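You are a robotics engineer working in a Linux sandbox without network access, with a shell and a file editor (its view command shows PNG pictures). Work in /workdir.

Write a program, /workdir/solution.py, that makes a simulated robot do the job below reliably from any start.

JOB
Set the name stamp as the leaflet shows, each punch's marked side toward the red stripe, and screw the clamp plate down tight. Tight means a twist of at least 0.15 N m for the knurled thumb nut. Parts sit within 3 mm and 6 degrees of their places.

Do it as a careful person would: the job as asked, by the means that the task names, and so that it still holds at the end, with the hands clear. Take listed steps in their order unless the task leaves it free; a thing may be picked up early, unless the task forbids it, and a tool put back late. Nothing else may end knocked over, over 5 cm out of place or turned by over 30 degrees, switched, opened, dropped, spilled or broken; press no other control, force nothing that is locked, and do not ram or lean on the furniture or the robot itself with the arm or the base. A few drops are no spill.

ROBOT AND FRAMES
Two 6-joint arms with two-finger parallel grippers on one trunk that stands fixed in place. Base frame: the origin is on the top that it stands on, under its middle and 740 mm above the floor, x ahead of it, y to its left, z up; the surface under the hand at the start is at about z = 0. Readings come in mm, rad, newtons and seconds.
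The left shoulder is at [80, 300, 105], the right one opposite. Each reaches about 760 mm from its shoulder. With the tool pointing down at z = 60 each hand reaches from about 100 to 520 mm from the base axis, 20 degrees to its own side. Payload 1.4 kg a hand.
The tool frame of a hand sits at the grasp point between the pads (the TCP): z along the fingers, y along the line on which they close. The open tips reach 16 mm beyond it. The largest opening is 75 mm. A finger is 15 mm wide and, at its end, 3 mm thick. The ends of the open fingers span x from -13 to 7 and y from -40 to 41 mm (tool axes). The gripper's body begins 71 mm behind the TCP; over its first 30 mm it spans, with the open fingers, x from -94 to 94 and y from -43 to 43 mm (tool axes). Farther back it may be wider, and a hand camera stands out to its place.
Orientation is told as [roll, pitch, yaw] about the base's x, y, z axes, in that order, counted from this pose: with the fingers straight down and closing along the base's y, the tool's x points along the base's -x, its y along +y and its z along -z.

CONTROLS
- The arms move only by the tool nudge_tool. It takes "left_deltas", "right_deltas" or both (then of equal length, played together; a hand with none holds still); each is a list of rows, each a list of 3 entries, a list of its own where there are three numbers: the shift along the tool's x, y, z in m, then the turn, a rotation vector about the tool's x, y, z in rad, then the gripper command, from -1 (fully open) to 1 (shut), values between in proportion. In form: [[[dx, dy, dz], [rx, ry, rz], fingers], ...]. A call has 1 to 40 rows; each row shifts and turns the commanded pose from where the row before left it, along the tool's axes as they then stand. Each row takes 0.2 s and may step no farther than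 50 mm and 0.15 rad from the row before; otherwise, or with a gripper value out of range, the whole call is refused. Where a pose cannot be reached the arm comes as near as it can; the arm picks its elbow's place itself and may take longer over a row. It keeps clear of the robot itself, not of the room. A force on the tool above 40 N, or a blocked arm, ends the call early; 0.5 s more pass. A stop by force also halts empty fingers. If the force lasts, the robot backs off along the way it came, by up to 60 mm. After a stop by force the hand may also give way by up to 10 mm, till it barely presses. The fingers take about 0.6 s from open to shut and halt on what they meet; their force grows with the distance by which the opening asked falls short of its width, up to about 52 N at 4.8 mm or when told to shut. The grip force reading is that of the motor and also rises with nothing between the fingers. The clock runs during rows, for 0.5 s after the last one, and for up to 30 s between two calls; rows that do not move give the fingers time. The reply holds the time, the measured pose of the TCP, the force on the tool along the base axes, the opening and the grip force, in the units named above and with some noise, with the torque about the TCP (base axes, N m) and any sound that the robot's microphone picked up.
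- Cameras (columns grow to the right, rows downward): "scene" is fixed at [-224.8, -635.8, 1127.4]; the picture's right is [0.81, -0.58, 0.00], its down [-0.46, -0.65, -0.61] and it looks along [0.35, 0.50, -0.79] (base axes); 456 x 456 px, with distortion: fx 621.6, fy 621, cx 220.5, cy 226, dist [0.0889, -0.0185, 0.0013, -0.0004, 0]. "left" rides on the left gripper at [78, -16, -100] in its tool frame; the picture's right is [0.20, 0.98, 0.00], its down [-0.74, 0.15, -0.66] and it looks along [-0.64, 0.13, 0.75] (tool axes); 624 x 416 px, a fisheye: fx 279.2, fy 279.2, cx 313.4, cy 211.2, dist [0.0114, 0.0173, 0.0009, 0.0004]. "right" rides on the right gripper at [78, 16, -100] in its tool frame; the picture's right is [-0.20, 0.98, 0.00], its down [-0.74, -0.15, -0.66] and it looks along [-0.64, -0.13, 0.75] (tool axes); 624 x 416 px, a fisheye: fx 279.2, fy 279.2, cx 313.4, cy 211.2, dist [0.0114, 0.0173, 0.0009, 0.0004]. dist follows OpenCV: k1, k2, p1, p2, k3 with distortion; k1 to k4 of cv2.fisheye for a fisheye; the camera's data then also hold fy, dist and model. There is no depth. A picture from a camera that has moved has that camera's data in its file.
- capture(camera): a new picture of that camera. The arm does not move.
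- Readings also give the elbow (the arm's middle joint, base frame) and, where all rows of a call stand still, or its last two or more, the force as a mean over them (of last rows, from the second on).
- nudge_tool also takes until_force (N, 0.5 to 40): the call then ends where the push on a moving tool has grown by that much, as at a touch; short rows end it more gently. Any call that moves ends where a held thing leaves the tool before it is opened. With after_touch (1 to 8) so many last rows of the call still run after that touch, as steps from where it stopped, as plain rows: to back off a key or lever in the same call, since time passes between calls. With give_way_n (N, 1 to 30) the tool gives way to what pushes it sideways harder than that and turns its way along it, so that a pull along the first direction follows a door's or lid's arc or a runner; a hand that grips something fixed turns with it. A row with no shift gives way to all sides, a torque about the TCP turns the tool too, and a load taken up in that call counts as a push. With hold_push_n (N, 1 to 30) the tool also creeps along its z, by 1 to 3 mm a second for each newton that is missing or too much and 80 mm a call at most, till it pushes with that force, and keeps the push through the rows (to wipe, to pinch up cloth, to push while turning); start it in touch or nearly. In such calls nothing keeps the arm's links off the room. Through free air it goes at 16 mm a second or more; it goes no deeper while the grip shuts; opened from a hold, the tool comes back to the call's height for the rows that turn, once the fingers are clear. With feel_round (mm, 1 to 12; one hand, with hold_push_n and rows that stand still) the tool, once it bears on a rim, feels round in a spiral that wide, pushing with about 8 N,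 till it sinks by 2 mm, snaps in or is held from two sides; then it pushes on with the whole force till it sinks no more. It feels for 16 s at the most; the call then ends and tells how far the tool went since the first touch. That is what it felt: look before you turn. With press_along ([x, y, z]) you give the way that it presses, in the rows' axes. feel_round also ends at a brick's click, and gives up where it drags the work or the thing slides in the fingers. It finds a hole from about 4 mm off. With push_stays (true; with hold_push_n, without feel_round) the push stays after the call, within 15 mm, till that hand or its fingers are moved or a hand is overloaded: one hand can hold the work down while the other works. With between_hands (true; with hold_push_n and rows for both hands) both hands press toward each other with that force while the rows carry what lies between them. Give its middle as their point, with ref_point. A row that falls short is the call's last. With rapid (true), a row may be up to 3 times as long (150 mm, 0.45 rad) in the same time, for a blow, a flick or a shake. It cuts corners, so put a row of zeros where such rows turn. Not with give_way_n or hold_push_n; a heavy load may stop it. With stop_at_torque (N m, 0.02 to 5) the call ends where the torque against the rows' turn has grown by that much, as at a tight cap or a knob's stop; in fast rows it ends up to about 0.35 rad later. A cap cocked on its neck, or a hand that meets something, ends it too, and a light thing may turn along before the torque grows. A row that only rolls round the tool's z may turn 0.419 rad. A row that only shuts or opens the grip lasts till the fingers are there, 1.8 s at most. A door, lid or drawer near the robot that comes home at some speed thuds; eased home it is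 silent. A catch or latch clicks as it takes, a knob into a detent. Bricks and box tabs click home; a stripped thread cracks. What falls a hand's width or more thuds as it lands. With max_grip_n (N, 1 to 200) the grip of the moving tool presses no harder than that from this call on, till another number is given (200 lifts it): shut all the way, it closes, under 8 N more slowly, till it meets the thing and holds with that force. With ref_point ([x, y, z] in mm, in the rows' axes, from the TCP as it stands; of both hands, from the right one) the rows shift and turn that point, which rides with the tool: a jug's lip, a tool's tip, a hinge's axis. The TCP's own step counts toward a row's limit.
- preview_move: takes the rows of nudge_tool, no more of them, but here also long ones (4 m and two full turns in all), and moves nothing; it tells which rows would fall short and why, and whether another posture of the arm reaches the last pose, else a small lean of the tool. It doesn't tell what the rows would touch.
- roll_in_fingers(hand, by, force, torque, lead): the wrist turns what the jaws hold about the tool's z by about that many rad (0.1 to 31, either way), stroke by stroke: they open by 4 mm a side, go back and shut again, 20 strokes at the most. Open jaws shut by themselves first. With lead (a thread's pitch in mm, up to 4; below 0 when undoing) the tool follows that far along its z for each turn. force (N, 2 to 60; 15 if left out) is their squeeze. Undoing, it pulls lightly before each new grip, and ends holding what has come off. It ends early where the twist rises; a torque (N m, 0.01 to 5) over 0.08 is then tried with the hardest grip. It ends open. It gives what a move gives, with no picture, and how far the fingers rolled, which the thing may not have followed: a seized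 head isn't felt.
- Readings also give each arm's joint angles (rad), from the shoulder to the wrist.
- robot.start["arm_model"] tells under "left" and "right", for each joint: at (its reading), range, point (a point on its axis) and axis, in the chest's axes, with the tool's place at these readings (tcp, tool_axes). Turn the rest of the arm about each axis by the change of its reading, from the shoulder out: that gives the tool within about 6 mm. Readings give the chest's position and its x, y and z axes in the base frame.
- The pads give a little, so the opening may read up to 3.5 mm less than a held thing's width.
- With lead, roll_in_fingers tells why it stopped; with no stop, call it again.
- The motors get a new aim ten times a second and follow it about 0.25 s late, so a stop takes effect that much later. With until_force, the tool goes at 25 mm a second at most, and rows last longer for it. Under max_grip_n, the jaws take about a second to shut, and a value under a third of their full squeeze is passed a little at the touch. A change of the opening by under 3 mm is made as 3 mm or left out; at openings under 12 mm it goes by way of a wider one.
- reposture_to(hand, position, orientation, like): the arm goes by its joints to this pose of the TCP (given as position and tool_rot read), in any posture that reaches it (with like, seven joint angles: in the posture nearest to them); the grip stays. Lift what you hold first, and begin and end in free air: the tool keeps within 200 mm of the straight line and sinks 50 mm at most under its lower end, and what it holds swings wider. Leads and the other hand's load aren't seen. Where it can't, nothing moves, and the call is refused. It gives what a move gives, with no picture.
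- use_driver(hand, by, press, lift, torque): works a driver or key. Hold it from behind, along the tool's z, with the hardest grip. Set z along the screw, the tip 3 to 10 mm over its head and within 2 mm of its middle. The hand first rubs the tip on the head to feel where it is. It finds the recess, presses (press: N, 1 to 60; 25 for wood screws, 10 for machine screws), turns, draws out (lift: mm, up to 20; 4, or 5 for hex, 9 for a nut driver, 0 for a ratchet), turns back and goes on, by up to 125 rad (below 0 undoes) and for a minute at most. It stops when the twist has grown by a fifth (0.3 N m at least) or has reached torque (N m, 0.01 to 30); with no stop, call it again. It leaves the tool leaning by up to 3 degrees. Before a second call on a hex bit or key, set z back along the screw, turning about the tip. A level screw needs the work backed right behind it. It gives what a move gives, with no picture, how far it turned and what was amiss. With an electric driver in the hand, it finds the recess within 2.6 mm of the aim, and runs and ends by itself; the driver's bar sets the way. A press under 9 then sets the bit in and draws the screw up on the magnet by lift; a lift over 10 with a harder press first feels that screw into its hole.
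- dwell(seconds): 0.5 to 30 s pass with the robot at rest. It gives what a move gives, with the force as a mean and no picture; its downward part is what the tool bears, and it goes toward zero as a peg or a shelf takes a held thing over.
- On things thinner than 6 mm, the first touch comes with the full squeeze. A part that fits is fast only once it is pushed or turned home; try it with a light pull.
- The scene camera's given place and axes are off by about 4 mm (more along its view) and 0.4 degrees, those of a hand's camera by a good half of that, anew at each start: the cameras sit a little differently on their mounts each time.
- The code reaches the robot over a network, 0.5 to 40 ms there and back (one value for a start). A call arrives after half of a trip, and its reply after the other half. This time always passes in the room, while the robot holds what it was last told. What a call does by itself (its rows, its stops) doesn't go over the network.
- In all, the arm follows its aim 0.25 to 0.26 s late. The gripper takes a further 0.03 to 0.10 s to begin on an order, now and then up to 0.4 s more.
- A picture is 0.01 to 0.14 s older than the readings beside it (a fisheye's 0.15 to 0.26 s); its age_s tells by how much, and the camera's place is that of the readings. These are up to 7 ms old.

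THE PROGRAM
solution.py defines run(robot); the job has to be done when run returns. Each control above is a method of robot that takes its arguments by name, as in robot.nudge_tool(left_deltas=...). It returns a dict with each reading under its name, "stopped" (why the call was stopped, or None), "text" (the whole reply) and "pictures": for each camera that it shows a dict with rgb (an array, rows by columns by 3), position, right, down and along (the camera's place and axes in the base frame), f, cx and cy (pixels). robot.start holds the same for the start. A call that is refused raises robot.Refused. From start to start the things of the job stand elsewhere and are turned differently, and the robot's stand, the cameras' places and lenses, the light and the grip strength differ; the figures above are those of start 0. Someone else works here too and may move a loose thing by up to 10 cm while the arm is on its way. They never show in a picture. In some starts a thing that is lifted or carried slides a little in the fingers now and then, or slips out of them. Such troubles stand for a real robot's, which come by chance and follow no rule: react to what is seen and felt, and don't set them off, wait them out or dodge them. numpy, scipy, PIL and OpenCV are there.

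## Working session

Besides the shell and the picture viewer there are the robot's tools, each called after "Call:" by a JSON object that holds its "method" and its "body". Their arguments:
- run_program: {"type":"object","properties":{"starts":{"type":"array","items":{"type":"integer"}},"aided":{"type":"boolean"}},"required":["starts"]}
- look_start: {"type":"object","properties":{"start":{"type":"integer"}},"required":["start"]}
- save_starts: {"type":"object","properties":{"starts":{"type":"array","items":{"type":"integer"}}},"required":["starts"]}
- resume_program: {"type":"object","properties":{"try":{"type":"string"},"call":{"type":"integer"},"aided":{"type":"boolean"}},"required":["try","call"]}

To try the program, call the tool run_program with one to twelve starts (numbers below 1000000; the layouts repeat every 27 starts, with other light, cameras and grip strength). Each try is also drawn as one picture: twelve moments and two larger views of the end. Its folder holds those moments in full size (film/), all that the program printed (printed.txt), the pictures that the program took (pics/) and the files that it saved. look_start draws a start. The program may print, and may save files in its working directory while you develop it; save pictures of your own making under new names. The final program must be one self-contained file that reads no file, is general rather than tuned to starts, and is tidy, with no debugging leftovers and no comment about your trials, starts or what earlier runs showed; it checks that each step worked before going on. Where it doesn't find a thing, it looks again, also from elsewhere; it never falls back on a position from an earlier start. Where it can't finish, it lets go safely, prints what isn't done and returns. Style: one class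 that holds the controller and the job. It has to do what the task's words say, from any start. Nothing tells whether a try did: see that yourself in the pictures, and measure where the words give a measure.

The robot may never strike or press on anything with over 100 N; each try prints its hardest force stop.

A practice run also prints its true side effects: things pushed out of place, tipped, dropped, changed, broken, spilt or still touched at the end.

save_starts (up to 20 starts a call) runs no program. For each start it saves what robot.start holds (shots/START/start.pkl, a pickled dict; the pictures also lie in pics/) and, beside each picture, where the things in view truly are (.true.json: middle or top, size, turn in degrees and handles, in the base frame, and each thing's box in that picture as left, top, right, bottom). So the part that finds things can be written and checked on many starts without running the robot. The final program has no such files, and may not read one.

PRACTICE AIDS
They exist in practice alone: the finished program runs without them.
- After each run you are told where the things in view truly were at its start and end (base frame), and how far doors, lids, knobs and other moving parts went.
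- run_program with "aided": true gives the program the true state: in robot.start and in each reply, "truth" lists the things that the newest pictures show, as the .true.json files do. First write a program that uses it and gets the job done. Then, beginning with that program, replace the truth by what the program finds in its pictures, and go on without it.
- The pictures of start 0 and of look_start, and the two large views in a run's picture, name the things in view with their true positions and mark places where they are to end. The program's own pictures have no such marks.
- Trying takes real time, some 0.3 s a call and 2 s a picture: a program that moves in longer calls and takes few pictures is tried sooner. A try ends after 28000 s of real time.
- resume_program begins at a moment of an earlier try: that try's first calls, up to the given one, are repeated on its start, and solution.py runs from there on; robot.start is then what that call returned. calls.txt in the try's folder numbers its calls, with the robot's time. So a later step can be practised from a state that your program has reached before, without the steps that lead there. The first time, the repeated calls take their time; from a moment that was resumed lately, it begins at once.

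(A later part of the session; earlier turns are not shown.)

```bash
cd /workdir && cat src/e_room.py src/f_search.py
```

```text
    # Keeping clear of things

    def relief(self, but=()):
        """A height map with a cell per mm, in layers that are grown sideways more and more."""
        heights = np.zeros(2 * RELIEF_SPAN, np.float32)
        solids = [box(np.eye(4), *MAT, 0, MAT_TOP)] + self.solids(but)
        for points in sorted(map(corners, solids), key=lambda points: points[:, 2].max()):
            outline = (points[:, :2] + RELIEF_SPAN)[:, ::-1].round().astype(np.int32)
            cv2.fillConvexPoly(heights, cv2.convexHull(outline), points[:, 2].max())
        return np.dstack([cv2.dilate(heights, cv2.getStructuringElement(
            cv2.MORPH_ELLIPSE, (2 * grown + 1, 2 * grown + 1))) for grown in RELIEF_GROWTH])

    def clearance(self, relief, places, points):
        """For each pose, about how far the points that ride with it stay from everything."""
        at = moved(places, points)
        cells = np.clip(at[..., :2] + RELIEF_SPAN + 0.5, 0, 2 * RELIEF_SPAN - 1).astype(int)
        above = (at[..., 2:] - relief[cells[..., 0], cells[..., 1]]).min(-2)
        room = np.maximum(above, np.r_[-np.inf, RELIEF_GROWTH[:-1]]).min(-1)
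        sheet = moved(inv(self.leaflet.pose), at)
        beside = abs(sheet[..., 1]) - self.leaflet.half
        return np.minimum(room, np.maximum(-sheet[..., 0] - 2, beside - 8).min(-1))

    def outline(self, arm, opening):
        """Points on the whole hand, in the tool frame."""
        camera = np.vstack(skin(CAMERA, 14)) * (1, arm.side, 1)
        tips = [(piece + opening / 2 * Y) * (1, side, 1)
                for piece in skin(FINGER[:2], 5) for side in (1, -1)]
        return np.vstack([camera, *tips, *self.hand_points(arm, opening, 13)])

    def carried(self, arm):
        """Points on the hand and on what it holds, in the tool frame."""
        solids = self.boxes_of(arm.held, arm.held.grasp) if arm.held else []
        return np.vstack([self.outline(arm, max(arm.opening, arm.gap)),
                          *(moved(place, grid(*[np.linspace(-h, h, int(h / 6) + 2) for h in half]))
                            for place, half in solids)])

    def above(self, arm, tool):
        """The pose straight above a tool pose at which the hand is free to travel."""
        level = CEILING + (4 if arm.held else 12)
        return pose(max(0, level - moved(tool, self.carried(arm))[:, 2].min()) * Z) @ tool

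    def rise(self, arm):
        tool = self.tool(arm)
        goal = self.above(arm, tool)
        if goal[2, 3] > tool[2, 3] + 5:
            self.glide(arm, goal, step=7, free=False)

    def make_way(self, arm):
        for other in self.arms:
            if other is not arm and not other.parked:
                self.park(other)

    def travel(self, arm, goal):
        """Takes an arm to the goal's link angles, with the other one out of the way."""
        self.make_way(arm)
        with suppress(RuntimeError):
            if self.arc(arm, goal):
                return
        self.park(arm)
        if not self.arc(arm, goal):
            raise RuntimeError("there is no clear way for the hand")

    def arc(self, arm, goal, leeway=8):
        """Moves the joints on the lowest arc that clears everything. Tells whether there is one."""
        if np.isnan(goal).any():
            raise RuntimeError("a pose is out of reach")
        self.rise(arm)
        if arm.astray:
            self.resync(arm)
        start, points, s = self.links(arm), self.carried(arm), np.linspace(0, 1, 61)[:, None]
        relief = np.maximum(self.relief(but=[arm.held]), CEILING)
        ahead = np.clip(s * 1.3 - 0.15, 0, 1)
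        ahead, bump = ahead ** 2 * (3 - 2 * ahead), np.sin(np.pi / 2 * np.clip(4 - abs(8 * s - 4), 0, 1))
        best = None
        for rise in (0, .04, .08, .13, .2, .3, .45):
            path = start + (goal - start) * (ahead if rise else s) - rise * bump * np.eye(6)[1]
            tools = self.tool(arm, path)
            room = np.minimum(self.clearance(relief, tools, points),
                              self.room_from_body(arm, tools, path) + 8)
            gone = np.r_[0, np.cumsum(norm(np.diff(moved(tools, points[::40]), axis=0), axis=2).max(1))]
            needed = np.minimum(11, np.minimum(min(room[0], 3) - 2 + gone / 8,
                                               min(room[-1], 3) - 2 + (gone[-1] - gone) / 8))
            if best is None or (room - needed).min() > best[0] + 1:
                best = (room - needed).min(), path, gone
            if best[0] >= 0:
                break
        spare, path, gone = best
        if spare < -leeway:
            return False
        marks = gone[-1] * eased(gone[-1] / 40 + 3)
        self.drive(arm, np.column_stack([np.interp(marks, gone, joint) for joint in path.T]))
        return True

    def parking(self, arm):
        return PARKED * (arm.side, 1, 1, 1, 1, 1)

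    def park(self, arm):
        self.arc(arm, self.parking(arm), leeway=np.inf)
        arm.parked = True

    # Finding things

    def find_station(self):
        """Finds the mat in the scene camera, which tells roughly where the robot stands."""
        picture = self.robot.capture(camera="scene")["pictures"]["scene"]
        view = self.new_view(picture, camera_pose(picture))
        points = plane(np.arange(-100, 800, 4), np.arange(-800, 800, 4), MAT_TOP)
        green = view.channels[GREEN] - np.percentile(view.channels[GREEN], 94) + 25
        green = np.clip(sample(green, project(view, points)), -15, 15)
        patches = [(2, 0, 0, *MAT), (-1, 0, 0, *np.add(MAT, 40)), (-2, HOLDER_X, 0, *HOLDER),
                   (-2, PLATE_X, 0, *PLATE)]
        mat = best_place(points, green, patches, np.radians(np.arange(-20, 20.1, 1)))
        self.base = inv(mat @ pose(-MAT_TOP * Z))

    def top_view(self, points, images):
        """The mean of one image for each view of this search, at the points that they show."""
        total, count = 0, 0.3
        for view, image in zip(self.views, images):
            sight = view.pose[:3, 3] - points
            values = sample(image, project(view, points)) * (sight[..., 2] > 0.5 * norm(sight, axis=-1))
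            total, count = total + values, count + abs(values)
        return total / count

    def find_leaflet(self):
        """Finds the leaflet's lower edge, where the wood ends and colourless paper begins."""
        points = plane(np.arange(MAT[0] + 2, 300, 2), np.arange(-450, 450, 2), 6)
        paper = self.top_view(points, [view.clear * np.clip(2 - abs(view.channels[GREEN]) / 5, -1, 1)
                                       for view in self.views])
        patches = [(1, 8, 0, 8, LEAFLET_HALF), (-1, -8, 0, 8, LEAFLET_HALF),
                   (-2, 4, LEAFLET_HALF + 20, 4, 20), (-2, 4, -LEAFLET_HALF - 20, 4, 20)]
        foot = best_place(points, paper, patches, np.radians(np.arange(-15, 15.1, 0.5)))
        self.leaflet = SimpleNamespace(pose=foot @ turned(Y, LEAFLET_LEAN), half=LEAFLET_HALF)
        self.say("leaflet", foot[:2, 3], heading(foot) * 57)  # DBG

    def outlooks(self, arm):
        """Many safe poses from which an arm can look around: their link angles, and the share of
        the station's edges that each shows."""
        if arm.outlooks is None:
            options = grid(range(-200, 161, 45), range(-420, 421, 60), (85, 120),
                           np.radians(np.arange(0, 360, 30)), (-25, 0, 25))
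            tools = hand_poses(options[:, :3], *options[:, 3:].T)
            tools = tools[self.effort(arm, tools) < 3]
            tools = tools[self.clearance(np.maximum(self.relief(), CEILING), tools,
                                         self.outline(arm, 75)[::3]) > 11.9]
            marks = np.vstack([rectangle(MAT_TOP * Z, MAT, 1, GREEN, 4, step=20),
                               rectangle((HOLDER_X, 0, HOLDER_TOP), HOLDER, 1, LIGHT, 2, step=8)])
            shown = self.framed(arm.window, tools @ arm.camera, marks[:, :3])
            arm.outlooks = self.links_for(arm, tools), shown.mean(1)
        return arm.outlooks

    def sharpness(self, arm, cameras, points, normal):
        """From 0 to 1, how well camera poses show points on surfaces that face the normal."""
        sight = cameras[:, None, :3, 3] - points
        distance = norm(sight, axis=-1)
        return (self.framed(arm.window, cameras, points) * np.clip((280 - distance) / 120, 0, 1)
                * np.clip((sight @ normal / distance - 0.64) / 0.22, 0, 1))

    def inspect(self, points, normal=Z, need=0.5):
        """Looks from places that this search has not used yet till the points are seen well."""
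        cameras = [self.tool(arm, self.outlooks(arm)[0]) @ arm.camera for arm in self.arms]
        offers = [self.sharpness(*pair, points, normal) for pair in zip(self.arms, cameras)]
        wanted, eyes = np.full(len(points), need), [view.pose[:3, 3] for view in self.views]
        for _ in range(4 + len(points) // 25):
            choices = []
            for arm, places, offer in zip(self.arms, cameras, offers):
                (links, shown), gain = arm.outlooks, np.minimum(offer, wanted).sum(1) / need
                for eye in eyes:
                    gain[norm(places[:, :3, 3] - eye, axis=1) < 45] = 0
                gain[(gain < 0.3 + len(points) / 150) | (shown < 0.1)] = 0
                worth = gain * (1 + shown) / (3 + 1.5 * abs(links - arm.q).max(1) + 8 * arm.parked)
                choices.append((worth.max(), arm, worth.argmax(), places, offer))
            worth, arm, index, places, offer = max(choices, key=lambda choice: choice[0])
            if worth <= 0:
                return
            eyes.append(places[index, :3, 3])
            if self.look_from(arm, arm.outlooks[0][index]):
                wanted = np.maximum(wanted - offer[index], 0)

    def look_from(self, arm, links):
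        """Adds a view to this search. Tells whether that worked."""
        arm.opening = 75.0
        try:
            self.travel(arm, links)
        except RuntimeError:
            return False
        view = self.look(arm)
        if view.sure:
            self.views.append(view)
            self.note_letters(view)
        return view.sure

    def calibrate(self, arm):
        """Looks from several postures that show much of the station."""
        links, shown = self.outlooks(arm)
        worth = shown.copy()
        for _ in range(8):
            best = links[worth.argmax()]
            self.look_from(arm, best)
            if arm.looks >= 3:
                return
            worth *= np.minimum(norm((links - best) * (3, 2, 2, 1, 1, 0.7), axis=1) / 2, 1)
        raise RuntimeError(f"the {arm.name} camera does not find the holder")

    def note_letters(self, view):
        """Notes the punches that a picture shows beyond doubt, or as an earlier picture did."""
        for letter, place, match in self.letters_in(view):
            again = any(letter == other and norm(place[:3, 3] - at) < 2.5 for other, at in self.reads)
            self.reads.append((letter, place[:3, 3]))
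            if match < 0.93 and not again:
                continue
            punch = self.thing_at("punch", place[:3, 3])
            if not punch:
                punch = self.new_thing("punch", place)
                self.things.append(punch)
            if match > punch.match and not punch.seat:
                if letter in SYMMETRIC and place[:3, 0] @ punch.pose[:3, 0] < 0:
                    place = place @ turned(Z, np.pi)
                same = letter == punch.letter and place[:3, 0] @ punch.pose[:3, 0] > 0.95
                punch.sided = letter not in SYMMETRIC or (punch.sided and same)
                punch.letter, punch.pose, punch.match = letter, place, match

    def thing_at(self, kind, point):
        return next((thing for thing in self.things if thing.kind == kind
                     and norm(moved(thing.pose, body(kind)).mean(0)[:2] - point[:2]) < 12), None)

    def forget(self, thing):
        self.things = [other for other in self.things if other is not thing]

    def strays(self, kind):
        """The places where all views agree on the colour of a thing that isn't noted yet."""
        points = plane(np.arange(-250, 251, 2), np.arange(-460, 461, 2), 0)
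        points[..., 2] = self.ground(points) + (15 if kind == "punch" else NUT_HIGH)
        solid = self.top_view(points, [self.likeness(view, kind) for view in self.views]) > 0.5
        sheet = moved(inv(self.leaflet.pose), points)
        solid &= (sheet[..., 0] < 0) | (abs(sheet[..., 1]) > self.leaflet.half)
        labels, count = ndimage.label(ndimage.binary_opening(solid, np.ones((4, 4))))
        blobs = [points[labels == label + 1] for label in range(count)]
        self.say("strays", kind, [(blob.mean(0)[:2].round().tolist(), len(blob)) for blob in blobs])  # DBG
        return [blob.mean(0) for blob in blobs if 30 < len(blob) < 450]

    def close_views(self, point):
        """The few views of this search that show a point from nearest."""
        views = [view for view in self.views if self.framed(view, view.pose, point[None])[0]]
        return sorted(views, key=lambda view: norm(view.pose[:3, 3] - point))[:3]

    def examine(self, kind, point):
        """Finds how a stray thing lies, by its edges as seen from several sides."""
        tilts = [(0, 0), (40, 0), (90, 0)] if kind == "nut" else [(0, 0), (0, 90), (99, 0), (180, 0)]
        grounds = np.unique(self.ground(point + grid((-12, 12), (-12, 12), 0)))
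        turns = turned(Z, np.radians(range(0, 360, 20)))[:, None] @ resting(kind, tilts)
        starts = (pose(grid(*point[:2], grounds))[:, None, None] @ turns).reshape(-1, 4, 4)
        first = self.random.random() * 2 * np.pi
        for looks in range(5):
            if looks:
                self.inspect(point[None], moved(turned(Z, first + 2.2 * looks), [(0.5, 0, 0.87)])[0])
            views = self.close_views(point)
            if self.thing_at(kind, point) or (looks and not views):
                return
            if len(views) < 2 - (looks > 2):
                continue
            places, matches = self.fit_outline(views, kind, starts, (4, 4, 0, 0, 0, 0.15))
            place, match = places[0], matches[0]
            alike = (places[:, :3, 2] @ place[:3, 2] > 0.9) & (abs(places[:, 2, 0] ** 2 - place[2, 0] ** 2) < 0.5)
            rival = np.max(matches[~alike], initial=0) if kind == "punch" else 0
            places, matches = self.fit_outline(views, kind, places, (2, 2, 2, 0.2, 0.2, 0.2))
            self.say("  examine", kind, point, len(views), "match %.2f rival %.2f free %.2f" % (match, rival, matches[0]), place[:3, 3], place[:3, 2], places[0][:3, 3], places[0][:3, 2])  # DBG
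            if matches[0] > match + 0.13:
                place, match = places[0], matches[0]
            if match > OUTLINE_MATCH[kind] + 0.02 * (4 - looks) and match > rival + 0.025 * (4 - looks):
                self.things.append(self.new_thing(kind, place))
                return
            if looks and match < 0.7 * OUTLINE_MATCH[kind]:
                return

    def look_over(self, middle, radius):
        """Begins a new search: looks over the part of the table that lies around a point."""
        points = grid(range(-200, 201, 20), range(-400, 401, 20), 30)
        self.views, self.reads = [], []
        self.inspect(points[norm(points[:, :2] - middle[:2], axis=1) < radius], need=0.15)

    def note_strays(self, middle, radius):
        for kind in ("punch", "nut"):
            for point in self.strays(kind):
                if norm(point[:2] - middle[:2]) < radius + 20 and not self.thing_at(kind, point):
                    self.examine(kind, point)
        for punch in self.things:
            for view in self.close_views(punch.pose[:3, 3]) if punch.letter else ():
                self.note_mark(view, punch)
        self.say("things", " ".join("%s%s(%.0f,%.0f)" % (t.letter or t.kind, "" if t.pose[2, 2] > .95 else "~", *t.pose[:2, 3]) for t in self.things if not t.seat))  # DBG

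    def search(self, middle=np.zeros(2), radius=500):
        self.look_over(middle, radius)
        self.note_strays(middle, radius)

    def find_marked_side(self, punch):
        """Turns the noted pose of a punch with a symmetric letter so that -y is its marked side."""
        self.views = []
        for side in (-1, 1, -1, 1):
            normal = (0.8 * side * punch.pose[:3, 1] + 0.6 * Z)
            seen = len(self.views)
            self.inspect(moved(punch.pose, [MARK_Z * Z]), normal)
            for view in self.views[seen:]:
                self.note_mark(view, punch)
            if punch.sided:
                return
        self.forget(punch)
        raise RuntimeError(f"the marked side of punch {punch.letter} was not seen")

    def note_mark(self, view, punch):
        if punch.sided:
            return
        place, match = self.fit_letter(view, punch.letter, punch.pose)
        for side in (-1, 1) if match > 0.75 else ():
            contrast = self.side_contrast(view, punch, place, side)
            if contrast is not None and not 0.085 < contrast < 0.15:
                self.say("  mark", punch.letter, punch.pose[:2, 3], side, round(contrast, 3))  # DBG
                if (contrast > 0.1) == (side > 0):
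                    punch.pose = punch.pose @ turned(Z, np.pi)
                punch.sided = True
```

```bash
cd /workdir && cat src/g_handle.py
```

```text
    # Planning grasps

    def effort(self, arm, tools):
        """How awkward tool poses are for an arm; infinite where it can't take them and rise."""
        tilt = np.arccos(np.clip(-tools[..., 2, 2], -1, 1))
        costs, level = np.full(tilt.shape, np.inf), (tilt < 0.97) & (abs(tools[..., 2, 1]) < 0.2)
        if level.any():
            both = np.stack([tools[level], pose(45 * Z) @ tools[level]])
            links = self.links_for(arm, both, margin=0.1)
            cramped = (np.maximum(0.4 - np.minimum(links - LOW, HIGH - links), 0) ** 2).sum(-1)
            room = self.room_from_body(arm, both, links).min(0)
            usable = ((links[..., 2] > 0.6) & (arm.side * links[..., 0] > -1.55)).all(0) & (room > -3)
            for barred, too_little in arm.barred:
                usable &= (abs(links[0] - barred).max(-1) > 0.4) | (room > too_little + 3)
            cost = 30 * cramped.max(0) + (np.maximum(24 - room, 0) / 8) ** 2
            costs[level] = np.where(usable, cost, np.inf) + 4 * tilt[level] ** 2
        return costs

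    def room_from_body(self, arm, tools, links):
        """About how much nearer the hand may come to the arms' feet, the trunk and the upper arm."""
        balls = moved(inv(self.base) @ tools, BALLS[:, :3] * (1, arm.side, 1))
        feet = norm(np.where(Y > 0, abs(balls), balls) - (12, 300, -11), axis=-1) - 131
        trunk = norm(balls - np.clip(balls, (-17, 0, 0), (-17, 0, 79)), axis=-1) - 48
        local = moved(inv(arm.foot @ chain(np.nan_to_num(links))[1]), balls)
        upper = norm(local - np.clip(local, 0, LINKS[2]), axis=-1) - 47
        return (np.min([feet, trunk, upper], 0) - BALLS[:, 3]).min(-1)

    def permitted(self, arm, tool):
        """Asks the robot whether an arm gets down to a pose without meeting its own body."""
        self.make_way(arm)
        tools = pose([45 * Z, 0 * Z]) @ tool
        links, parked = self.links_for(arm, tools, margin=0), self.parking(arm)
        top, goal = links - arm.model[6:12]
        aims = np.vstack([np.linspace(arm.aim, parked, 8)[1:], np.linspace(parked, top, 10)[1:], goal])
        try:
            answer = self.robot.preview_move(**self.rows(arm, aims))["text"]
        except self.robot.Refused:
            return True
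        if "no clear posture" in answer:
            self.say("   barred", self.room_from_body(arm, tools, links), answer[:110])  # DBG
            arm.barred.append((links[1], self.room_from_body(arm, tools, links).min()))
        return "no clear posture" not in answer

    def add_crowding(self, costs, relief, tools, outline):
        """Adds to the costs of tool poses for how near the hand comes to things."""
        usable = np.isfinite(costs)
        room = self.clearance(relief, pose(1.5 * Z) @ tools[usable], outline)
        costs[usable] += np.where(room > 1.5, np.maximum(8 - room, 0) ** 2 / 5, np.inf)

    def stopovers(self, thing, relief):
        """Poses in which a thing can be put down on the way."""
        if thing.kind == "plate":
            return pose([(PLATE_X, 0, REST_TOP)])
        free = (abs(relief[..., 0] - MAT_TOP) < 0.5).astype(np.uint8)
        cells = grid(range(-140, 141, 4), range(-340, 341, 4))
        room = cv2.distanceTransform(free, cv2.DIST_L2, 5)[tuple((cells + RELIEF_SPAN).astype(int).T)]
        worth = np.minimum(room, 45) - abs(cells[:, 1]) / 25 + self.random.random(len(cells))
        spots, worth = [], np.where(room > 24, worth, 0)
        while len(spots) < 12 and worth.max() > 0:
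            spots.append([*cells[worth.argmax()], MAT_TOP])
            worth[norm(cells - spots[-1][:2], axis=1) < 60] = 0
        tilts = [(0, 0)]
        if thing.pose[2, 2] < 0.9:
            tilts += [(0, 90), (99, 0)] if thing.kind == "punch" else [(25, 0), (45, 0)]
        turns = turned(Z, np.radians(np.arange(0, 360, 20)))[:, None] @ resting(thing.kind, tilts)
        return (pose(spots)[:, None, None] @ turns).reshape(-1, 4, 4)

    def plan(self, thing, finish):
        """The cheapest chain of grasps that ends in one which the finish, a cost for each arm and
        grasp, allows. Gives its first link: arm, grasp, and the pose to put the thing down in."""
        grasps, relief = self.grasps[thing.kind], self.relief(but=[thing])
        outlines = [self.outline(arm, OPENING[thing.kind]) for arm in self.arms]
        first = np.array([self.effort(arm, thing.pose @ grasps.poses) for arm in self.arms])
        for costs, outline in zip(first, outlines):
            self.add_crowding(costs, relief, thing.pose @ grasps.poses, outline)
        first += grasps.drawbacks + 3 * thing.tries * self.random.random(first.shape)
        direct = first + finish + (np.inf if thing.kind == "punch" and not thing.letter else 0)
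        a, g = np.unravel_index(direct.argmin(), direct.shape)
        link = SimpleNamespace(cost=direct[a, g], thing=thing, arm=self.arms[a],
                               grasp=grasps.poses[g], stopover=None)
        if link.cost < REGRASP:
            self.say("  plan", thing.letter or thing.kind, thing.pose[:2, 3].round(), "%.1f direct" % link.cost, link.arm.name, grasps.leans[g], grasps.drawbacks[g])  # DBG
            return link
        keep = ~grasps.odd | (first.min(0) < np.sort(first.min(0))[:40].max())
        poses, first, finish = grasps.poses[keep], first[:, keep], finish[:, keep]
        places = self.stopovers(thing, relief)
        costs = np.array([self.effort(arm, places[:, None] @ poses) for arm in self.arms])
        checked = np.zeros(len(places), bool)
        while True:
            onward = finish
            for _ in range(3):
                rest = costs + (onward + grasps.drawbacks[keep])[:, None]
                via = costs + rest.min((0, 2))[:, None] + REGRASP
                onward = np.minimum(finish, via.min(1))
            total = first + via.min(1)
            a, g = np.unravel_index(total.argmin(), total.shape)
            place = via[a, :, g].argmin()
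            if not total[a, g] < link.cost:
                self.say("  plan", thing.letter or thing.kind, thing.pose[:2, 3].round(), "%.1f direct" % link.cost, link.arm.name)  # DBG
                return link
            if checked[place]:
                self.say("  plan", thing.letter or thing.kind, thing.pose[:2, 3].round(), "%.1f" % total[a, g], self.arms[a].name, grasps.leans[keep][g], grasps.drawbacks[keep][g], "->", places[place][:2, 3].round(), places[place][:3, 2])  # DBG
                return SimpleNamespace(cost=total[a, g], thing=thing, arm=self.arms[a],
                                       grasp=poses[g], stopover=places[place])
            checked[place] = True
            for row, outline in zip(costs[:, place], outlines):
                self.add_crowding(row, relief, places[place] @ poses, outline)

    # Picking up and putting down

    def hover(self, arm, tool):
        """Brings the hand above a tool pose and looks."""
        self.travel(arm, self.links_for(arm, self.above(arm, tool), margin=0))
        if arm.held:
            self.check_grip(arm)
        return self.look(arm)

    def lose(self, thing, why):
        self.forget(thing)
        self.lost.append(thing)
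        raise RuntimeError(f"the {thing.kind} {why}")

    def pick(self, arm, thing, grasp):
        arm.opening = OPENING[thing.kind]
        place = self.measure(self.hover(arm, thing.pose @ grasp), thing)
        if place is None:
            self.lose(thing, "is no longer where it was seen")
        thing.pose = place
        self.take(arm, thing, place @ grasp)

    def take(self, arm, thing, goal):
        """Lowers the open hand to the goal, grips, notes how it holds the thing, and lifts it."""
        self.glide(arm, self.above(arm, goal), goal)
        self.settle(arm, goal, 1.0)
        self.say("   at grasp", twist(inv(goal) @ self.tool(arm)) * [1, 1, 1, 57, 57, 57])  # DBG
        self.grip(arm, 0)
        if not self.holds(arm, thing):
            self.grip(arm, OPENING[thing.kind])
            self.lose(thing, "was missed by the fingers")
        if thing.kind == "plate":
            self.plate_is_landmark = False
        thing.grasp = inv(self.tool(arm)) @ thing.pose
        if thing.kind == "punch":
            # The pads turn a punch square to themselves.
            axis = thing.grasp[:3, abs(thing.grasp[1, :3]).argmax()]
            thing.grasp = about(10 * Z, pose(turn=np.cross(axis, Y) * np.sign(axis[1]))) @ thing.grasp
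        if thing.kind != "plate":
            thing.grasp[1, 3] -= moved(thing.grasp, body(thing.kind))[:, 1].mean()
        thing.pose = self.tool(arm) @ thing.grasp
        self.say("   holds", arm.gap, twist(inv(goal) @ thing.pose @ inv(thing.grasp)) * [1, 1, 1, 57, 57, 57])  # DBG
        arm.held = thing
        self.look(arm)  # DBG
        self.rise(arm)

    def holds(self, arm, thing):
        return HOLD[thing.kind][0] < arm.gap < HOLD[thing.kind][1]

    def check_grip(self, arm):
        if not self.holds(arm, arm.held):
            raise RuntimeError(f"the {arm.held.kind} has left the fingers")

    def release(self, arm, place, opening):
        """Lets go of a thing that now has the given pose, and lifts the hand off it."""
        arm.held.pose, arm.held = place, None
        self.grip(arm, opening)
        self.rise(arm)

    def put(self, arm, place):
        thing = arm.held
        goal = place @ inv(thing.grasp)
        self.hover(arm, goal)
        self.glide(arm, self.above(arm, goal), pose(4 * Z) @ goal)
        self.glide(arm, pose(-1.5 * Z) @ goal, step=1.5, free=False)
        off = (self.tool(arm) @ thing.grasp - place)[:3, 3]
        self.say("   put", off)  # DBG
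        self.release(arm, pose(off * (1, 1, 0)) @ place, OPENING[thing.kind])
        if place[2, 2] < 0.99 or (thing.kind == "punch" and not thing.letter):
            self.forget(thing)
            self.search(place[:3, 3], 30)

    def put_aside(self, arm):
        """Puts what a hand holds down on the nearest good place."""
        thing, relief = arm.held, self.relief(but=[arm.held])
        places = self.stopovers(thing, relief)
        tools = places @ inv(thing.grasp)
        costs = self.effort(arm, tools)
        self.add_crowding(costs, relief, tools, self.outline(arm, OPENING[thing.kind]))
        costs += REGRASP * (1 - places[:, 2, 2]) + norm(tools - self.tool(arm), axis=(1, 2)) / 100
        self.put(arm, places[costs.argmin()])

    def loose(self, kind, letter=None):
        """The things that may serve: those with the letter, or else those not read yet."""
        things = [thing for thing in self.things if thing.kind == kind and not thing.seat]
        return ([thing for thing in things if thing.letter == letter]
                or [thing for thing in things if not thing.letter])

    def fetch(self, kind, letter, finish):
        """Gets a thing into a hand, in a grasp that the finish allows. Gives the arm."""
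        for _ in range(24):
            if kind != "plate" and not self.loose(kind, letter):
                self.search()
            things = [self.plate] if kind == "plate" else self.loose(kind, letter)
            if not things:
                raise RuntimeError(f"no {kind} {letter or ''} was found")
            for thing in things:
                if thing.letter and not thing.sided:
                    self.find_marked_side(thing)
            link = min((self.plan(thing, finish) for thing in things), key=lambda link: link.cost)
            if not np.isfinite(link.cost):
                self.lose(link.thing, "can't be reached")
            if not all(self.permitted(link.arm, place @ link.grasp)
                       for place in (link.thing.pose, link.stopover) if place is not None):
                continue
            self.pick(link.arm, link.thing, link.grasp)
            if link.stopover is None:
                return link.arm
            self.put(link.arm, link.stopover)
        raise RuntimeError(f"the {kind} could not be brought into a good grasp")

    def recover(self):
        """Empties the hands, and looks for what has gone missing."""
        for arm in self.arms:
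            thing = arm.held
            if thing:
                thing.tries += 1
                self.grip(arm, 0)
                if self.holds(arm, thing):
                    self.put_aside(arm)
                else:
                    thing.pose, arm.held = self.tool(arm) @ thing.grasp, None
                    self.forget(thing)
                    self.lost.append(thing)
        while self.lost:
            self.search(self.lost[-1].pose[:3, 3], 125)
            self.lost.pop()
```

```bash
cd /workdir && cat src/h_job.py; cat build.sh; cat dev/harness.py; cat dev/off.py; cat dev/ed.py
```

```text
    # The job

    def survey(self):
        for arm in self.arms:
            self.park(arm)
        self.find_station()
        for arm in self.arms:
            self.calibrate(arm)
        self.look_over(np.zeros(2), 500)
        self.find_leaflet()
        self.note_strays(np.zeros(2), 500)

    def entry(self, seat, inset, height, tilt):
        """A punch over its pocket: its foot's leading corner lies so far inside the pocket's corner
        and so high over the rim, and the punch is tilted about that corner by a share of TILT."""
        shift = pose((*np.broadcast_to(inset, 2), HOLDER_TOP - POCKET_FLOOR + height))
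        return self.pocket(*seat) @ shift @ about(-np.r_[FOOT[:2], 0], pose(turn=tilt * TILT))

    def set_punch(self, seat):
        grasps, pocket, relief = self.grasps["punch"], self.pocket(*seat), self.relief()
        suited = (abs(grasps.poses[:, 1, 1]) > 0.9) & (abs(grasps.leans - 15) <= 15) & (grasps.drawbacks < 2)
        finish = np.full((2, len(suited)), np.inf)
        for costs, arm in zip(finish, self.arms):
            tools = np.array([pocket, self.entry(seat, 3, 2.5, 1)])[:, None] @ grasps.poses
            costs[suited] = self.effort(arm, tools[:, suited]).max(0) + grasps.drawbacks[suited]
            self.add_crowding(costs, relief, tools[0], self.outline(arm, 11))
        arm = self.fetch("punch", LINES[seat[0]][1][seat[1]], finish)
        punch = arm.held
        for inset in (3.2, 4.5, 2.5, 5.5):
            if self.insert(arm, seat, (min(inset, 3.2), inset)):
                punch.seat = seat
                self.release(arm, pocket, 20)
                self.measure(self.look(arm), punch)  # DBG
                return
        raise RuntimeError("the punch does not go into its pocket")

    def insert(self, arm, seat, inset):
        """Dips one corner of the punch's foot into the pocket, slides it into the pocket's corner,
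        rights the punch and lowers it. Tells whether it reached the floor."""
        punch = arm.held

        def at(inset, height, tilt):
            return self.entry(seat, inset, height, tilt) @ inv(punch.grasp)

        def state(tag):  # DBG
            now = inv(self.pocket(*seat)) @ self.tool(arm) @ punch.grasp  # DBG
            self.say("   " + tag, moved(now, [-np.r_[FOOT[:2], 0]])[0] + np.r_[FOOT[:2], -11], twist(now)[3:] * 57)  # DBG

        def off():
            return (inv(self.pocket(*seat)) @ self.tool(arm) @ punch.grasp)[:3, 3]

        self.hover(arm, at((-1, 1), 2.5, 1))
        self.glide(arm, self.above(arm, at((-1, 1), 2.5, 1)), at(inset, 2.5, 1))
        self.settle(arm, at(inset, 2.5, 1), 0.8)
        state("over")  # DBG
        self.glide(arm, at(inset, -3.5, 1), step=1.5, free=False)
        state("dipped")  # DBG
        self.glide(arm, at(0, -3.5, 1), step=1, free=False, push=(-1.1, 1.1, -1))
        state("cornered")  # DBG
        self.glide(arm, at(0, -3.5, 0), step=3.5, free=False, push=(-0.9, 0.9, -1.2))
        state("upright")  # DBG
        if norm(off()[:2]) < 5.5:
            self.glide(arm, at(0, -15, 0), step=2, free=False)
        state("down")  # DBG
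        self.check_grip(arm)
        return off()[2] < 3.5

    def lay_plate(self):
        plate, goal = self.plate, self.holder @ pose(HOLDER_TOP * Z)
        tools = goal @ self.grasps["plate"].poses
        arm = self.fetch("plate", None, np.array([self.effort(arm, tools) for arm in self.arms]))

        def at(height, shift=(0, 0)):
            return pose((*shift, height)) @ goal @ inv(plate.grasp)

        def watch(view):
            place, match = self.fit_plate(view, plate.pose, (.5, 2, 2, .05, .005, .008))
            self.say("   plate in hand", twist(inv(plate.pose) @ place) * [1, 1, 1, 57, 57, 57], "%.2f" % match, "at", twist(inv(goal) @ place) * [1, 1, 1, 57, 57, 57])  # DBG
            if match < 0.6:
                raise RuntimeError("the plate has slid in the fingers")
            plate.pose, plate.grasp = place, inv(self.tool(arm)) @ place
            return moved(inv(goal) @ place, [-STUD_Y * Y, STUD_Y * Y])[:, 2].max()

        watch(self.look(arm))
        for _ in range(8):
            watch(self.hover(arm, at(0)))
            self.glide(arm, at(23))
            self.settle(arm, at(23), 0.6, lever=STUD_Y)
            self.glide(arm, at(15), step=1.5, free=False)
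            turns = np.linspace(0, 6 * np.pi, 30)
            self.drive(arm, self.links_for(arm, np.array([
                at(15 - turn / 3, 2 * np.array([np.cos(turn), np.sin(turn)])) for turn in turns]), 0), False)
            if watch(self.look(arm)) > 13:
                continue
            self.glide(arm, at(1), step=2, free=False)
            if watch(self.look(arm)) < 6:
                break
        else:
            raise RuntimeError("the plate does not go over the punches and studs")
        self.release(arm, goal, 75)
        plate.seat = "holder"
        self.measure(self.look(arm), plate)
        self.plate_is_landmark = True

    def stroke_of(self, arm, stud, grasp):
        """The stud's pose turned to where an arm's clockwise stroke begins, and the stroke's angle."""
        starts = stud @ turned(Z, -0.05 * np.arange(126))
        rolls = self.links_for(arm, starts @ grasp, margin=0.1)[:, 5]
        if np.isnan(rolls).all():
            return stud, 0.0
        first = np.nanargmin(rolls)
        return starts[first], 0.05 * (np.isnan(np.roll(rolls, -first)).argmax() - 1)

    def screw_nut(self, side):
        stud, grasps = self.holder @ pose((0, side * STUD_Y, 0)), self.grasps["nut"]
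        upright = (grasps.leans == 0) & (grasps.drawbacks == 0)
        spans = [self.stroke_of(arm, stud @ pose(STUD_TOP * Z), grasps.poses[upright][0])[1] for arm in self.arms]
        finish = np.array([np.where(upright & (span > 2), 20 - 5 * span, np.inf) for span in spans])
        arm = self.fetch("nut", None, finish)
        nut = arm.held
        self.start_nut(arm, stud)
        nut.seat, nut.pose, arm.held = side, stud @ pose((HOLDER_TOP + PLATE_THICK) * Z), None
        self.tighten(arm, stud)

    def twirl(self, arm, grasp, start, heights, angles, step, **options):
        """Turns the tool clockwise about a stud, between two heights of the nut and two angles."""
        way = np.linspace(*np.c_[heights, angles], int(abs(angles[1] - angles[0]) / step) + 2)[1:]
        tools = start @ pose(np.outer(way[:, 0], Z), np.outer(-way[:, 1], Z)) @ grasp
        self.drive(arm, self.links_for(arm, tools, margin=0), free=False, **options)

    def start_nut(self, arm, stud):
        """Sets the held nut on a stud and turns it till a light pull shows that the thread holds."""
        nut = arm.held
        grasp = inv(nut.grasp)
        start, span = self.stroke_of(arm, stud @ pose(STUD_TOP * Z), grasp)
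        for _ in range(4):
            self.hover(arm, start @ grasp)
            self.glide(arm, start @ pose(2.5 * Z) @ grasp)
            self.settle(arm, start @ pose(2.5 * Z) @ grasp, 0.6)
            self.say("   over stud", (inv(start) @ self.tool(arm) @ nut.grasp)[:3, 3])  # DBG
            self.glide(arm, start @ pose(-4 * Z) @ grasp, step=1.5, free=False)
            self.say("   on stud", (inv(start) @ self.tool(arm) @ nut.grasp)[:3, 3])  # DBG
            self.twirl(arm, grasp, start, (-4, -5), (0, span), 0.135)
            self.say("   turned", (inv(start) @ self.tool(arm) @ nut.grasp)[:3, 3])  # DBG
            self.glide(arm, start @ pose(5 * Z, -span * Z) @ grasp, step=2, free=False)
            self.say("   pulled", (inv(start) @ self.tool(arm) @ nut.grasp)[:3, 3], arm.gap)  # DBG
            if (self.tool(arm) @ nut.grasp)[2, 3] < STUD_TOP + 1:
                self.glide(arm, start @ pose(-3 * Z, -span * Z) @ grasp, step=3, free=False)
                return
        raise RuntimeError("the nut does not catch the thread")

    def tighten(self, arm, stud):
        """Runs a nut down stroke by stroke, then makes sure of the twist that it bears."""
        grasp = hand_poses(9 * Z, 0, 0, 10)
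        start, span = self.stroke_of(arm, stud @ pose(STUD_TOP * Z), grasp)
        start, angle, height, snug = start @ pose(-STUD_TOP * Z), span, THREAD_START, False
        for _ in range(30):
            height = max(height - angle * THREAD / (2 * np.pi), HOLDER_TOP + PLATE_THICK)
            self.grip(arm, OPENING["nut"])
            if arm.astray:
                self.resync(arm)
            now = -heading(inv(start) @ self.tool(arm) @ inv(grasp))
            first = 1.0 * snug
            self.twirl(arm, grasp, start, (height, height), ((now + 1) % (2 * np.pi) - 1, first), 0.4, rapid=True)
            self.settle(arm, start @ pose(height * Z, -first * Z) @ grasp, 1.2, lever=0)
            self.say("   regrip", "%.1f" % height, (inv(start) @ self.tool(arm) @ inv(grasp))[:3, 3])  # DBG
            self.grip(arm, 0)
            if not HOLD["nut"][0] < arm.gap < HOLD["nut"][1]:
                self.grip(arm, OPENING["nut"])
                raise RuntimeError("the nut is not on its stud")
            if snug:
                for angle in np.arange(0.1, 0.65, 0.1):
                    self.twirl(arm, grasp, start, (height, height), (first + angle - 0.1, first + angle), 0.03)
                    self.say("   twist", "%.1f" % angle, arm.reply[arm.name + "_wrist_torque"])  # DBG
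                    if arm.reply[arm.name + "_wrist_torque"][2] > TIGHT + 0.18:
                        self.grip(arm, 45)
                        self.rise(arm)
                        return
                snug = False
                continue
            try:
                self.twirl(arm, grasp, start, (height, height - span * THREAD / (2 * np.pi)), (0, span), 0.3,
                           rapid=True, stop_at_torque=0.25)
            except RuntimeError as trouble:
                self.say("   ", trouble)  # DBG
                snug = True
            angle = (1 - heading(inv(start) @ self.tool(arm) @ inv(grasp))) % (2 * np.pi) - 1
            self.say("   stroke", "%.2f" % angle, (inv(start) @ self.tool(arm) @ inv(grasp))[:3, 3], arm.reply[arm.name + "_wrist_torque"], arm.gap)  # DBG
        raise RuntimeError("the nut does not get tight")

    def persist(self, task, step, *arguments):
        """Does a step of the job, and begins it anew after each trouble."""
        for _ in range(8):
            try:
                self.recover()
                step(*arguments)
                return True
            except (RuntimeError, self.robot.Refused) as trouble:
                print(f"Trouble with {task}: {trouble}.")
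                self.say("TROUBLE", task, trouble)  # DBG
        return False

    def steps(self):
        steps = [("the survey of the table", self.survey)]
        steps += [(f"punch {index + 1} of line {row + 1}", self.set_punch, (row, index)) for row, index in SEATS]
        steps += [("the clamp plate", self.lay_plate)]
        steps += [(f"the {arm.name} nut", self.screw_nut, arm.side) for arm in self.arms]
        return steps

    def work(self):
        for arm in self.arms:
            self.mount_camera(arm)
        steps = self.steps()
        while steps and self.persist(*steps[0]):
            steps.pop(0)
        self.persist("clearing the hands", self.clear_hands)
        if steps:
            print("Not done: " + ", ".join(step[0] for step in steps) + ".")

    def clear_hands(self):
        for arm in sorted(self.arms, key=lambda arm: arm.parked):
            self.park(arm)


def run(robot):
    StampSetter(robot).work()
# usage: sh build.sh [dev [STOP [RESUME]] | final]
cd /workdir; cat src/[a-z]_*.py > dev/job.py
if [ "$1" = dev ]; then
  cat dev/job.py dev/harness.py > solution.py
  echo "STOP = ${2:-None}" >> solution.py
  if [ -n "$3" ]; then echo "RESUME = '/workdir/$3'" >> solution.py; else echo "RESUME = None" >> solution.py; fi
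fi
if [ "$1" = final ]; then grep -v '# DBG$' dev/job.py | cat -s > /tmp/s.py; python3 dev/tidy.py; fi
python3 -m py_compile dev/job.py solution.py


# ---- development harness ----
import os, pickle, time, traceback, json
np.set_printoptions(precision=2, suppress=True, linewidth=250)


class Proxy:
    def __init__(s, robot, n=0):
        s.r, s.n, s.start, s.Refused, s.clock, s.truth = robot, n, robot.start, robot.Refused, 0, None

    def __getattr__(s, name):
        f = getattr(s.r, name)

        def call(**k):
            s.n += 1
            r = f(**k)
            s.clock = r.get("clock", s.clock)
            if r.get("truth"):
                s.truth = r["truth"]
            for line in r["text"].split("\n"):
                if "sound" in line or "heard" in line or "out of reach" in line or "stopped" in line:
                    print("%d %.0f   !! %s" % (s.n, s.clock, line[:200]), file=open("log.txt", "a"))
            return r
        return call


class Dev(StampSetter):
    skip, stop = 0, None

    def say(s, *a):
        print(getattr(s.robot, "n", 0), "%.0f" % getattr(s.robot, "clock", 0), *a, file=open("log.txt", "a"))

    def look(s, arm):
        v = super().look(arm)
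        if not v.sure or norm(v.fit.six[:3]) > 5 or v.fit.share < .7:
            s.say("   view", arm.name, "sure" if v.sure else "UNSURE", "%.2f" % v.fit.share, v.fit.good.sum(), v.fit.six * [1, 1, 1, 57, 57, 57])
        pickle.dump((s.robot.n, arm.name, v.pose, s.tool(arm), arm.gap, s.robot.truth, s.base, arm.held and arm.held.grasp), open("views.pkl", "ab"))
        return v

    def persist(s, task, step, *a):
        s.count = getattr(s, "count", -1) + 1
        if s.count < s.skip:
            return True
        if s.stop is not None and s.count >= s.stop:
            return True
        state = {k: v for k, v in s.__dict__.items() if k not in ("robot", "views", "patterns", "grasps", "skip", "stop")}
        pickle.dump(state, open("ck_%02d_%d.pkl" % (s.count, s.robot.n), "wb"))
        s.say("==", task, "real %.0f cpu %.0f" % (time.time() - T0, time.process_time()))
        if s.count == 1:
            s.say("base", s.base[:3, 3], *[(s.mounts(a, a.model)[0][:3, 3] - a.foot[:3, 3]) for a in s.arms])
        return super().persist(task, step, *a)


T0 = time.time()


def run(robot):
    try:
        if RESUME:
            s = Dev.__new__(Dev)
            s.__dict__.update(pickle.load(open(RESUME, "rb")))
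            s.robot, s.views = Proxy(robot, int(RESUME[:-4].split("_")[-1])), []
            s.patterns, s.grasps = s.letter_patterns(), {kind: grasps_of(kind) for kind in OPENING}
            s.skip, s.count, s.mount_camera = s.count, -1, None
            Dev.mount_camera = lambda s, arm: None
            del s.mount_camera
        else:
            s = Dev(Proxy(robot))
        s.stop = STOP
        s.work()
        s.say("END real %.0f cpu %.0f" % (time.time() - T0, time.process_time()))
    except Exception:
        print(traceback.format_exc(), file=open("log.txt", "a"))
        raise
# offline planner test on the true layouts
import sys,pickle,time; sys.path[:0]=['/workdir/dev','/workdir']
from job import *
from tr import truth
np.set_printoptions(precision=2,suppress=True,linewidth=200)
class O(StampSetter):
    verbose=False
    def say(s,*a):
        if s.verbose: print(*a)
    def pick(s,arm,thing,grasp): arm.held=thing; thing.grasp=inv(grasp); s.n+=1; s.n+=100*thing.askew
    def put(s,arm,place):
        t=arm.held; t.pose=place; arm.held=None; t.askew=False
        if t.kind=='nut': t.pose=pose((*place[:2,3],9.2))
        if t.kind=='punch' and place[2,2]>.9 and not t.letter: t.letter=t.true; t.sided=True; t.pose=place@turned(Z,np.pi*s.random.integers(2))
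    def insert(s,arm,seat,i): return True
    def release(s,arm,place,o): arm.held.pose,arm.held=place,None
    def look(s,arm): return None
    def measure(s,v,p): return True
    def start_nut(s,a,b): pass
    def tighten(s,a,b): pass
    def permitted(s,a,t): return True
    def search(s,*a): raise RuntimeError('search')
def build(st,seed=0):
    T=truth(st); pl=[t for t in T if t['name']=='clamp plate'][0]['centre']; o=np.array([pl[0]+85,pl[1],0])
    j=O(SimpleNamespace(start=pickle.load(open(f'/workdir/shots/{st}/start.pkl','rb')))); j.base=pose(-o); j.n=0
    pic=j.robot.start['pictures']['scene']; v=j.new_view(pic,j.base@camera_pose(pic))
    P=plane(np.arange(150,300,2),np.arange(-450,450,2),6); Lg=sample(v.channels[LIGHT],project(v,P)); wood=np.median(Lg[8:15]); I=np.clip(Lg/wood-1.35,-.25,.25)
    p=best_place(P,I,[(1,8,0,8,213),(-1,-8,0,8,213),(-1,8,228,8,15),(-1,8,-228,8,15)],np.radians(np.arange(-14,14.1,.5)))
    j.leaflet=SimpleNamespace(pose=p@turned(Y,LEAFLET_LEAN),half=210)
    L=list(map(str,np.random.default_rng(seed).permutation(list('DIVRASHABRASS'))))
    for t in T:
        c=np.array(t['centre'])-o
        if 'punch' in t['name']:
            tilt={0:(0,0),90:(0,90),100:(99,0)}[t['tilt']]
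            p=max((pose((*c[:2],j.ground(c)),np.radians(t['yaw']+(90 if t['tilt']==90 else 0)+f)*Z)@resting('punch',[tilt])[0] for f in(0,180)),key=lambda p:p[:2,2]@(np.sign(c[:2])*(abs(c[:2])>MAT)))
            th=j.new_thing('punch',p); th.true=str(L.pop()) if 'letter' in t['name'] else 'E'
            if not t['tilt']: th.letter=th.true; th.sided=True
            j.things.append(th)
        if 'nut' in t['name']:
            j.things.append(j.new_thing('nut',pose((*c[:2],9.2)) if not t['tilt'] else pose((*c[:2],0),np.pi/2*Z)@resting('nut',[(40,0)])[0]))
    return j,L
if __name__=='__main__':
  for st in map(int,sys.argv[1:]):
    j,L=build(st); t0=time.time(); out=[]
    for seat in SEATS:
        n=j.n
        try: j.set_punch(seat); out.append(j.n-n)
        except RuntimeError as e: out.append(str(e)[-12:]); 
    try:
        n=j.n; a=j.fetch('plate',None,np.array([j.effort(arm,j.holder@pose(HOLDER_TOP*Z)@j.grasps['plate'].poses) for arm in j.arms])); a.held=None; j.plate.pose=j.holder@pose(HOLDER_TOP*Z); out.append(('P',j.n-n))
        for s in(1,-1): n=j.n; j.screw_nut(s); out.append(j.n-n)
    except RuntimeError as e: out.append(str(e))
    print(st,L,out,j.n,'%.0fs'%(time.time()-t0),[(t.pose[:3,3].round().tolist(),t.pose[:3,2].round(1).tolist()) for t in j.lost],flush=True)
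def sub(f,a,b):
    p='/workdir/src/'+f; s=open(p).read(); assert s.count(a)==1,(f,a,s.count(a)); open(p,'w').write(s.replace(a,b))
def cut(f,a,b,new):
    p='/workdir/src/'+f; s=open(p).read(); i=s.index(a); k=s.index(b,i) if b else len(s); open(p,'w').write(s[:i]+new+s[k:])
```

```bash
cd /workdir && grep -h "barred" runs/019_*/log.txt | head -12; grep -h '!!' runs/019_*/log.txt | cut -c1-220 | head -20; ls runs/019_start5 | head -40
```

```text
176 474    barred [19.03 -2.22] right hand would fall short: row 16, 17 (row 16: the arm would meet the robot's body; short by 4.0 mm and 0.0 
325 632    barred [-1.49 -2.65] right hand would fall short: row 17 (row 17: the arm would meet the robot's body; short by 14.0 mm and 0.0 rad
331 644    barred [1.34 0.95] right hand would fall short: row 17 (row 17: the arm would meet the robot's body; short by 6.0 mm and 0.0 rad;
330 644   !! right hand out of reach, approached as far as the arm can: row 9 (row 9: the arm would meet the robot's body; short by 3.0 mm and 0.0 rad)
40 82   !! left hand out of reach, approached as far as the arm can: row 8 (row 8: the arm would meet the robot's body; short by 6.0 mm and 0.0 rad)
479 867   !! right hand out of reach, approached as far as the arm can: row 1 (row 1: the arm can't take that pose from this posture; short by 0.0 mm and 0.052 rad)
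591 1123   !! stopped in row 12 (left hand): the torque grew by the amount asked; the commanded pose is now the measured one
713 1358   !! stopped in row 10 (right hand): the torque grew by the amount asked; the commanded pose is now the measured one
198 462   !! stopped in row 7 (left hand): the held thing left the tool; the commanded pose is now the measured one
235 536   !! stopped in row 9 (left hand): the held thing left the tool; the commanded pose is now the measured one
393 815   !! right hand out of reach, approached as far as the arm can: row 1 (row 1: the arm can't take that pose from this posture; short by 0.0 mm and 0.052 rad)
686 1310   !! stopped in row 21 (right hand): the held thing left the tool; the commanded pose is now the measured one
869 1672   !! stopped in row 8 (left hand): the torque grew by the amount asked; the commanded pose is now the measured one
961 1833   !! stopped in row 15 (right hand): the torque grew by the amount asked; the commanded pose is now the measured one
calls.txt
ck_00_0.pkl
ck_01_60.pkl
ck_02_84.pkl
ck_03_134.pkl
ck_04_156.pkl
ck_05_181.pkl
ck_06_207.pkl
ck_07_232.pkl
ck_08_280.pkl
ck_09_301.pkl
ck_10_342.pkl
ck_11_384.pkl
ck_12_417.pkl
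ck_13_445.pkl
ck_14_481.pkl
ck_15_512.pkl
ck_16_602.pkl
ck_17_724.pkl
film
film.png
log.txt
pics
printed.txt
solution.py
views.pkl
```

```bash
cd /workdir && grep -rh "no clear posture" runs/*/printed.txt runs/*/calls.txt runs/*/log.txt 2>/dev/null | cut -c1-400 | head -8; sed -n 172,178p runs/019_start14/calls.txt | cut -c1-400; grep -rh "would fall short" runs/*/printed.txt | cut -c1-400 | sort | uniq | awk 'NR%25==0' | head
```

```text
198 416    barred left hand would fall short: row 13, 14 (row 13: the arm would meet the robot's body; short by 6.0 mm and 0.017 rad; no clear posture reaches the last 
200 433    barred right hand would fall short: row 13, 14 (row 13: the arm would meet the robot's body; short by 14.0 mm and 0.122 rad; no clear posture reaches the las
201 433    barred right hand would fall short: row 13, 14 (row 13: the arm would meet the robot's body; short by 13.0 mm and 0.035 rad; no clear posture reaches the las
202 433    barred right hand would fall short: row 13, 14 (row 13: the arm would meet the robot's body; short by 13.0 mm and 0.035 rad; no clear posture reaches the las
203 433    barred right hand would fall short: row 13, 14 (row 13: the arm would meet the robot's body; short by 14.0 mm and 0.122 rad; no clear posture reaches the las
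204 433    barred right hand would fall short: row 13, 14 (row 13: the arm would meet the robot's body; short by 16.0 mm and 0.052 rad; no clear posture reaches the las
205 433    barred right hand would fall short: row 13, 14 (row 13: the arm would meet the robot's body; short by 11.0 mm and 0.087 rad; no clear posture reaches the las
206 433    barred right hand would fall short: row 13, 14 (row 13: the arm would meet the robot's body; short by 17.0 mm and 0.07 rad; no clear posture reaches the last
172 465.9 s nudge_tool
173 468.0 s nudge_tool
174 473.9 s nudge_tool
175 473.9 s capture
176 486.6 s preview_move
177 498.4 s nudge_tool
178 498.4 s preview_move
```

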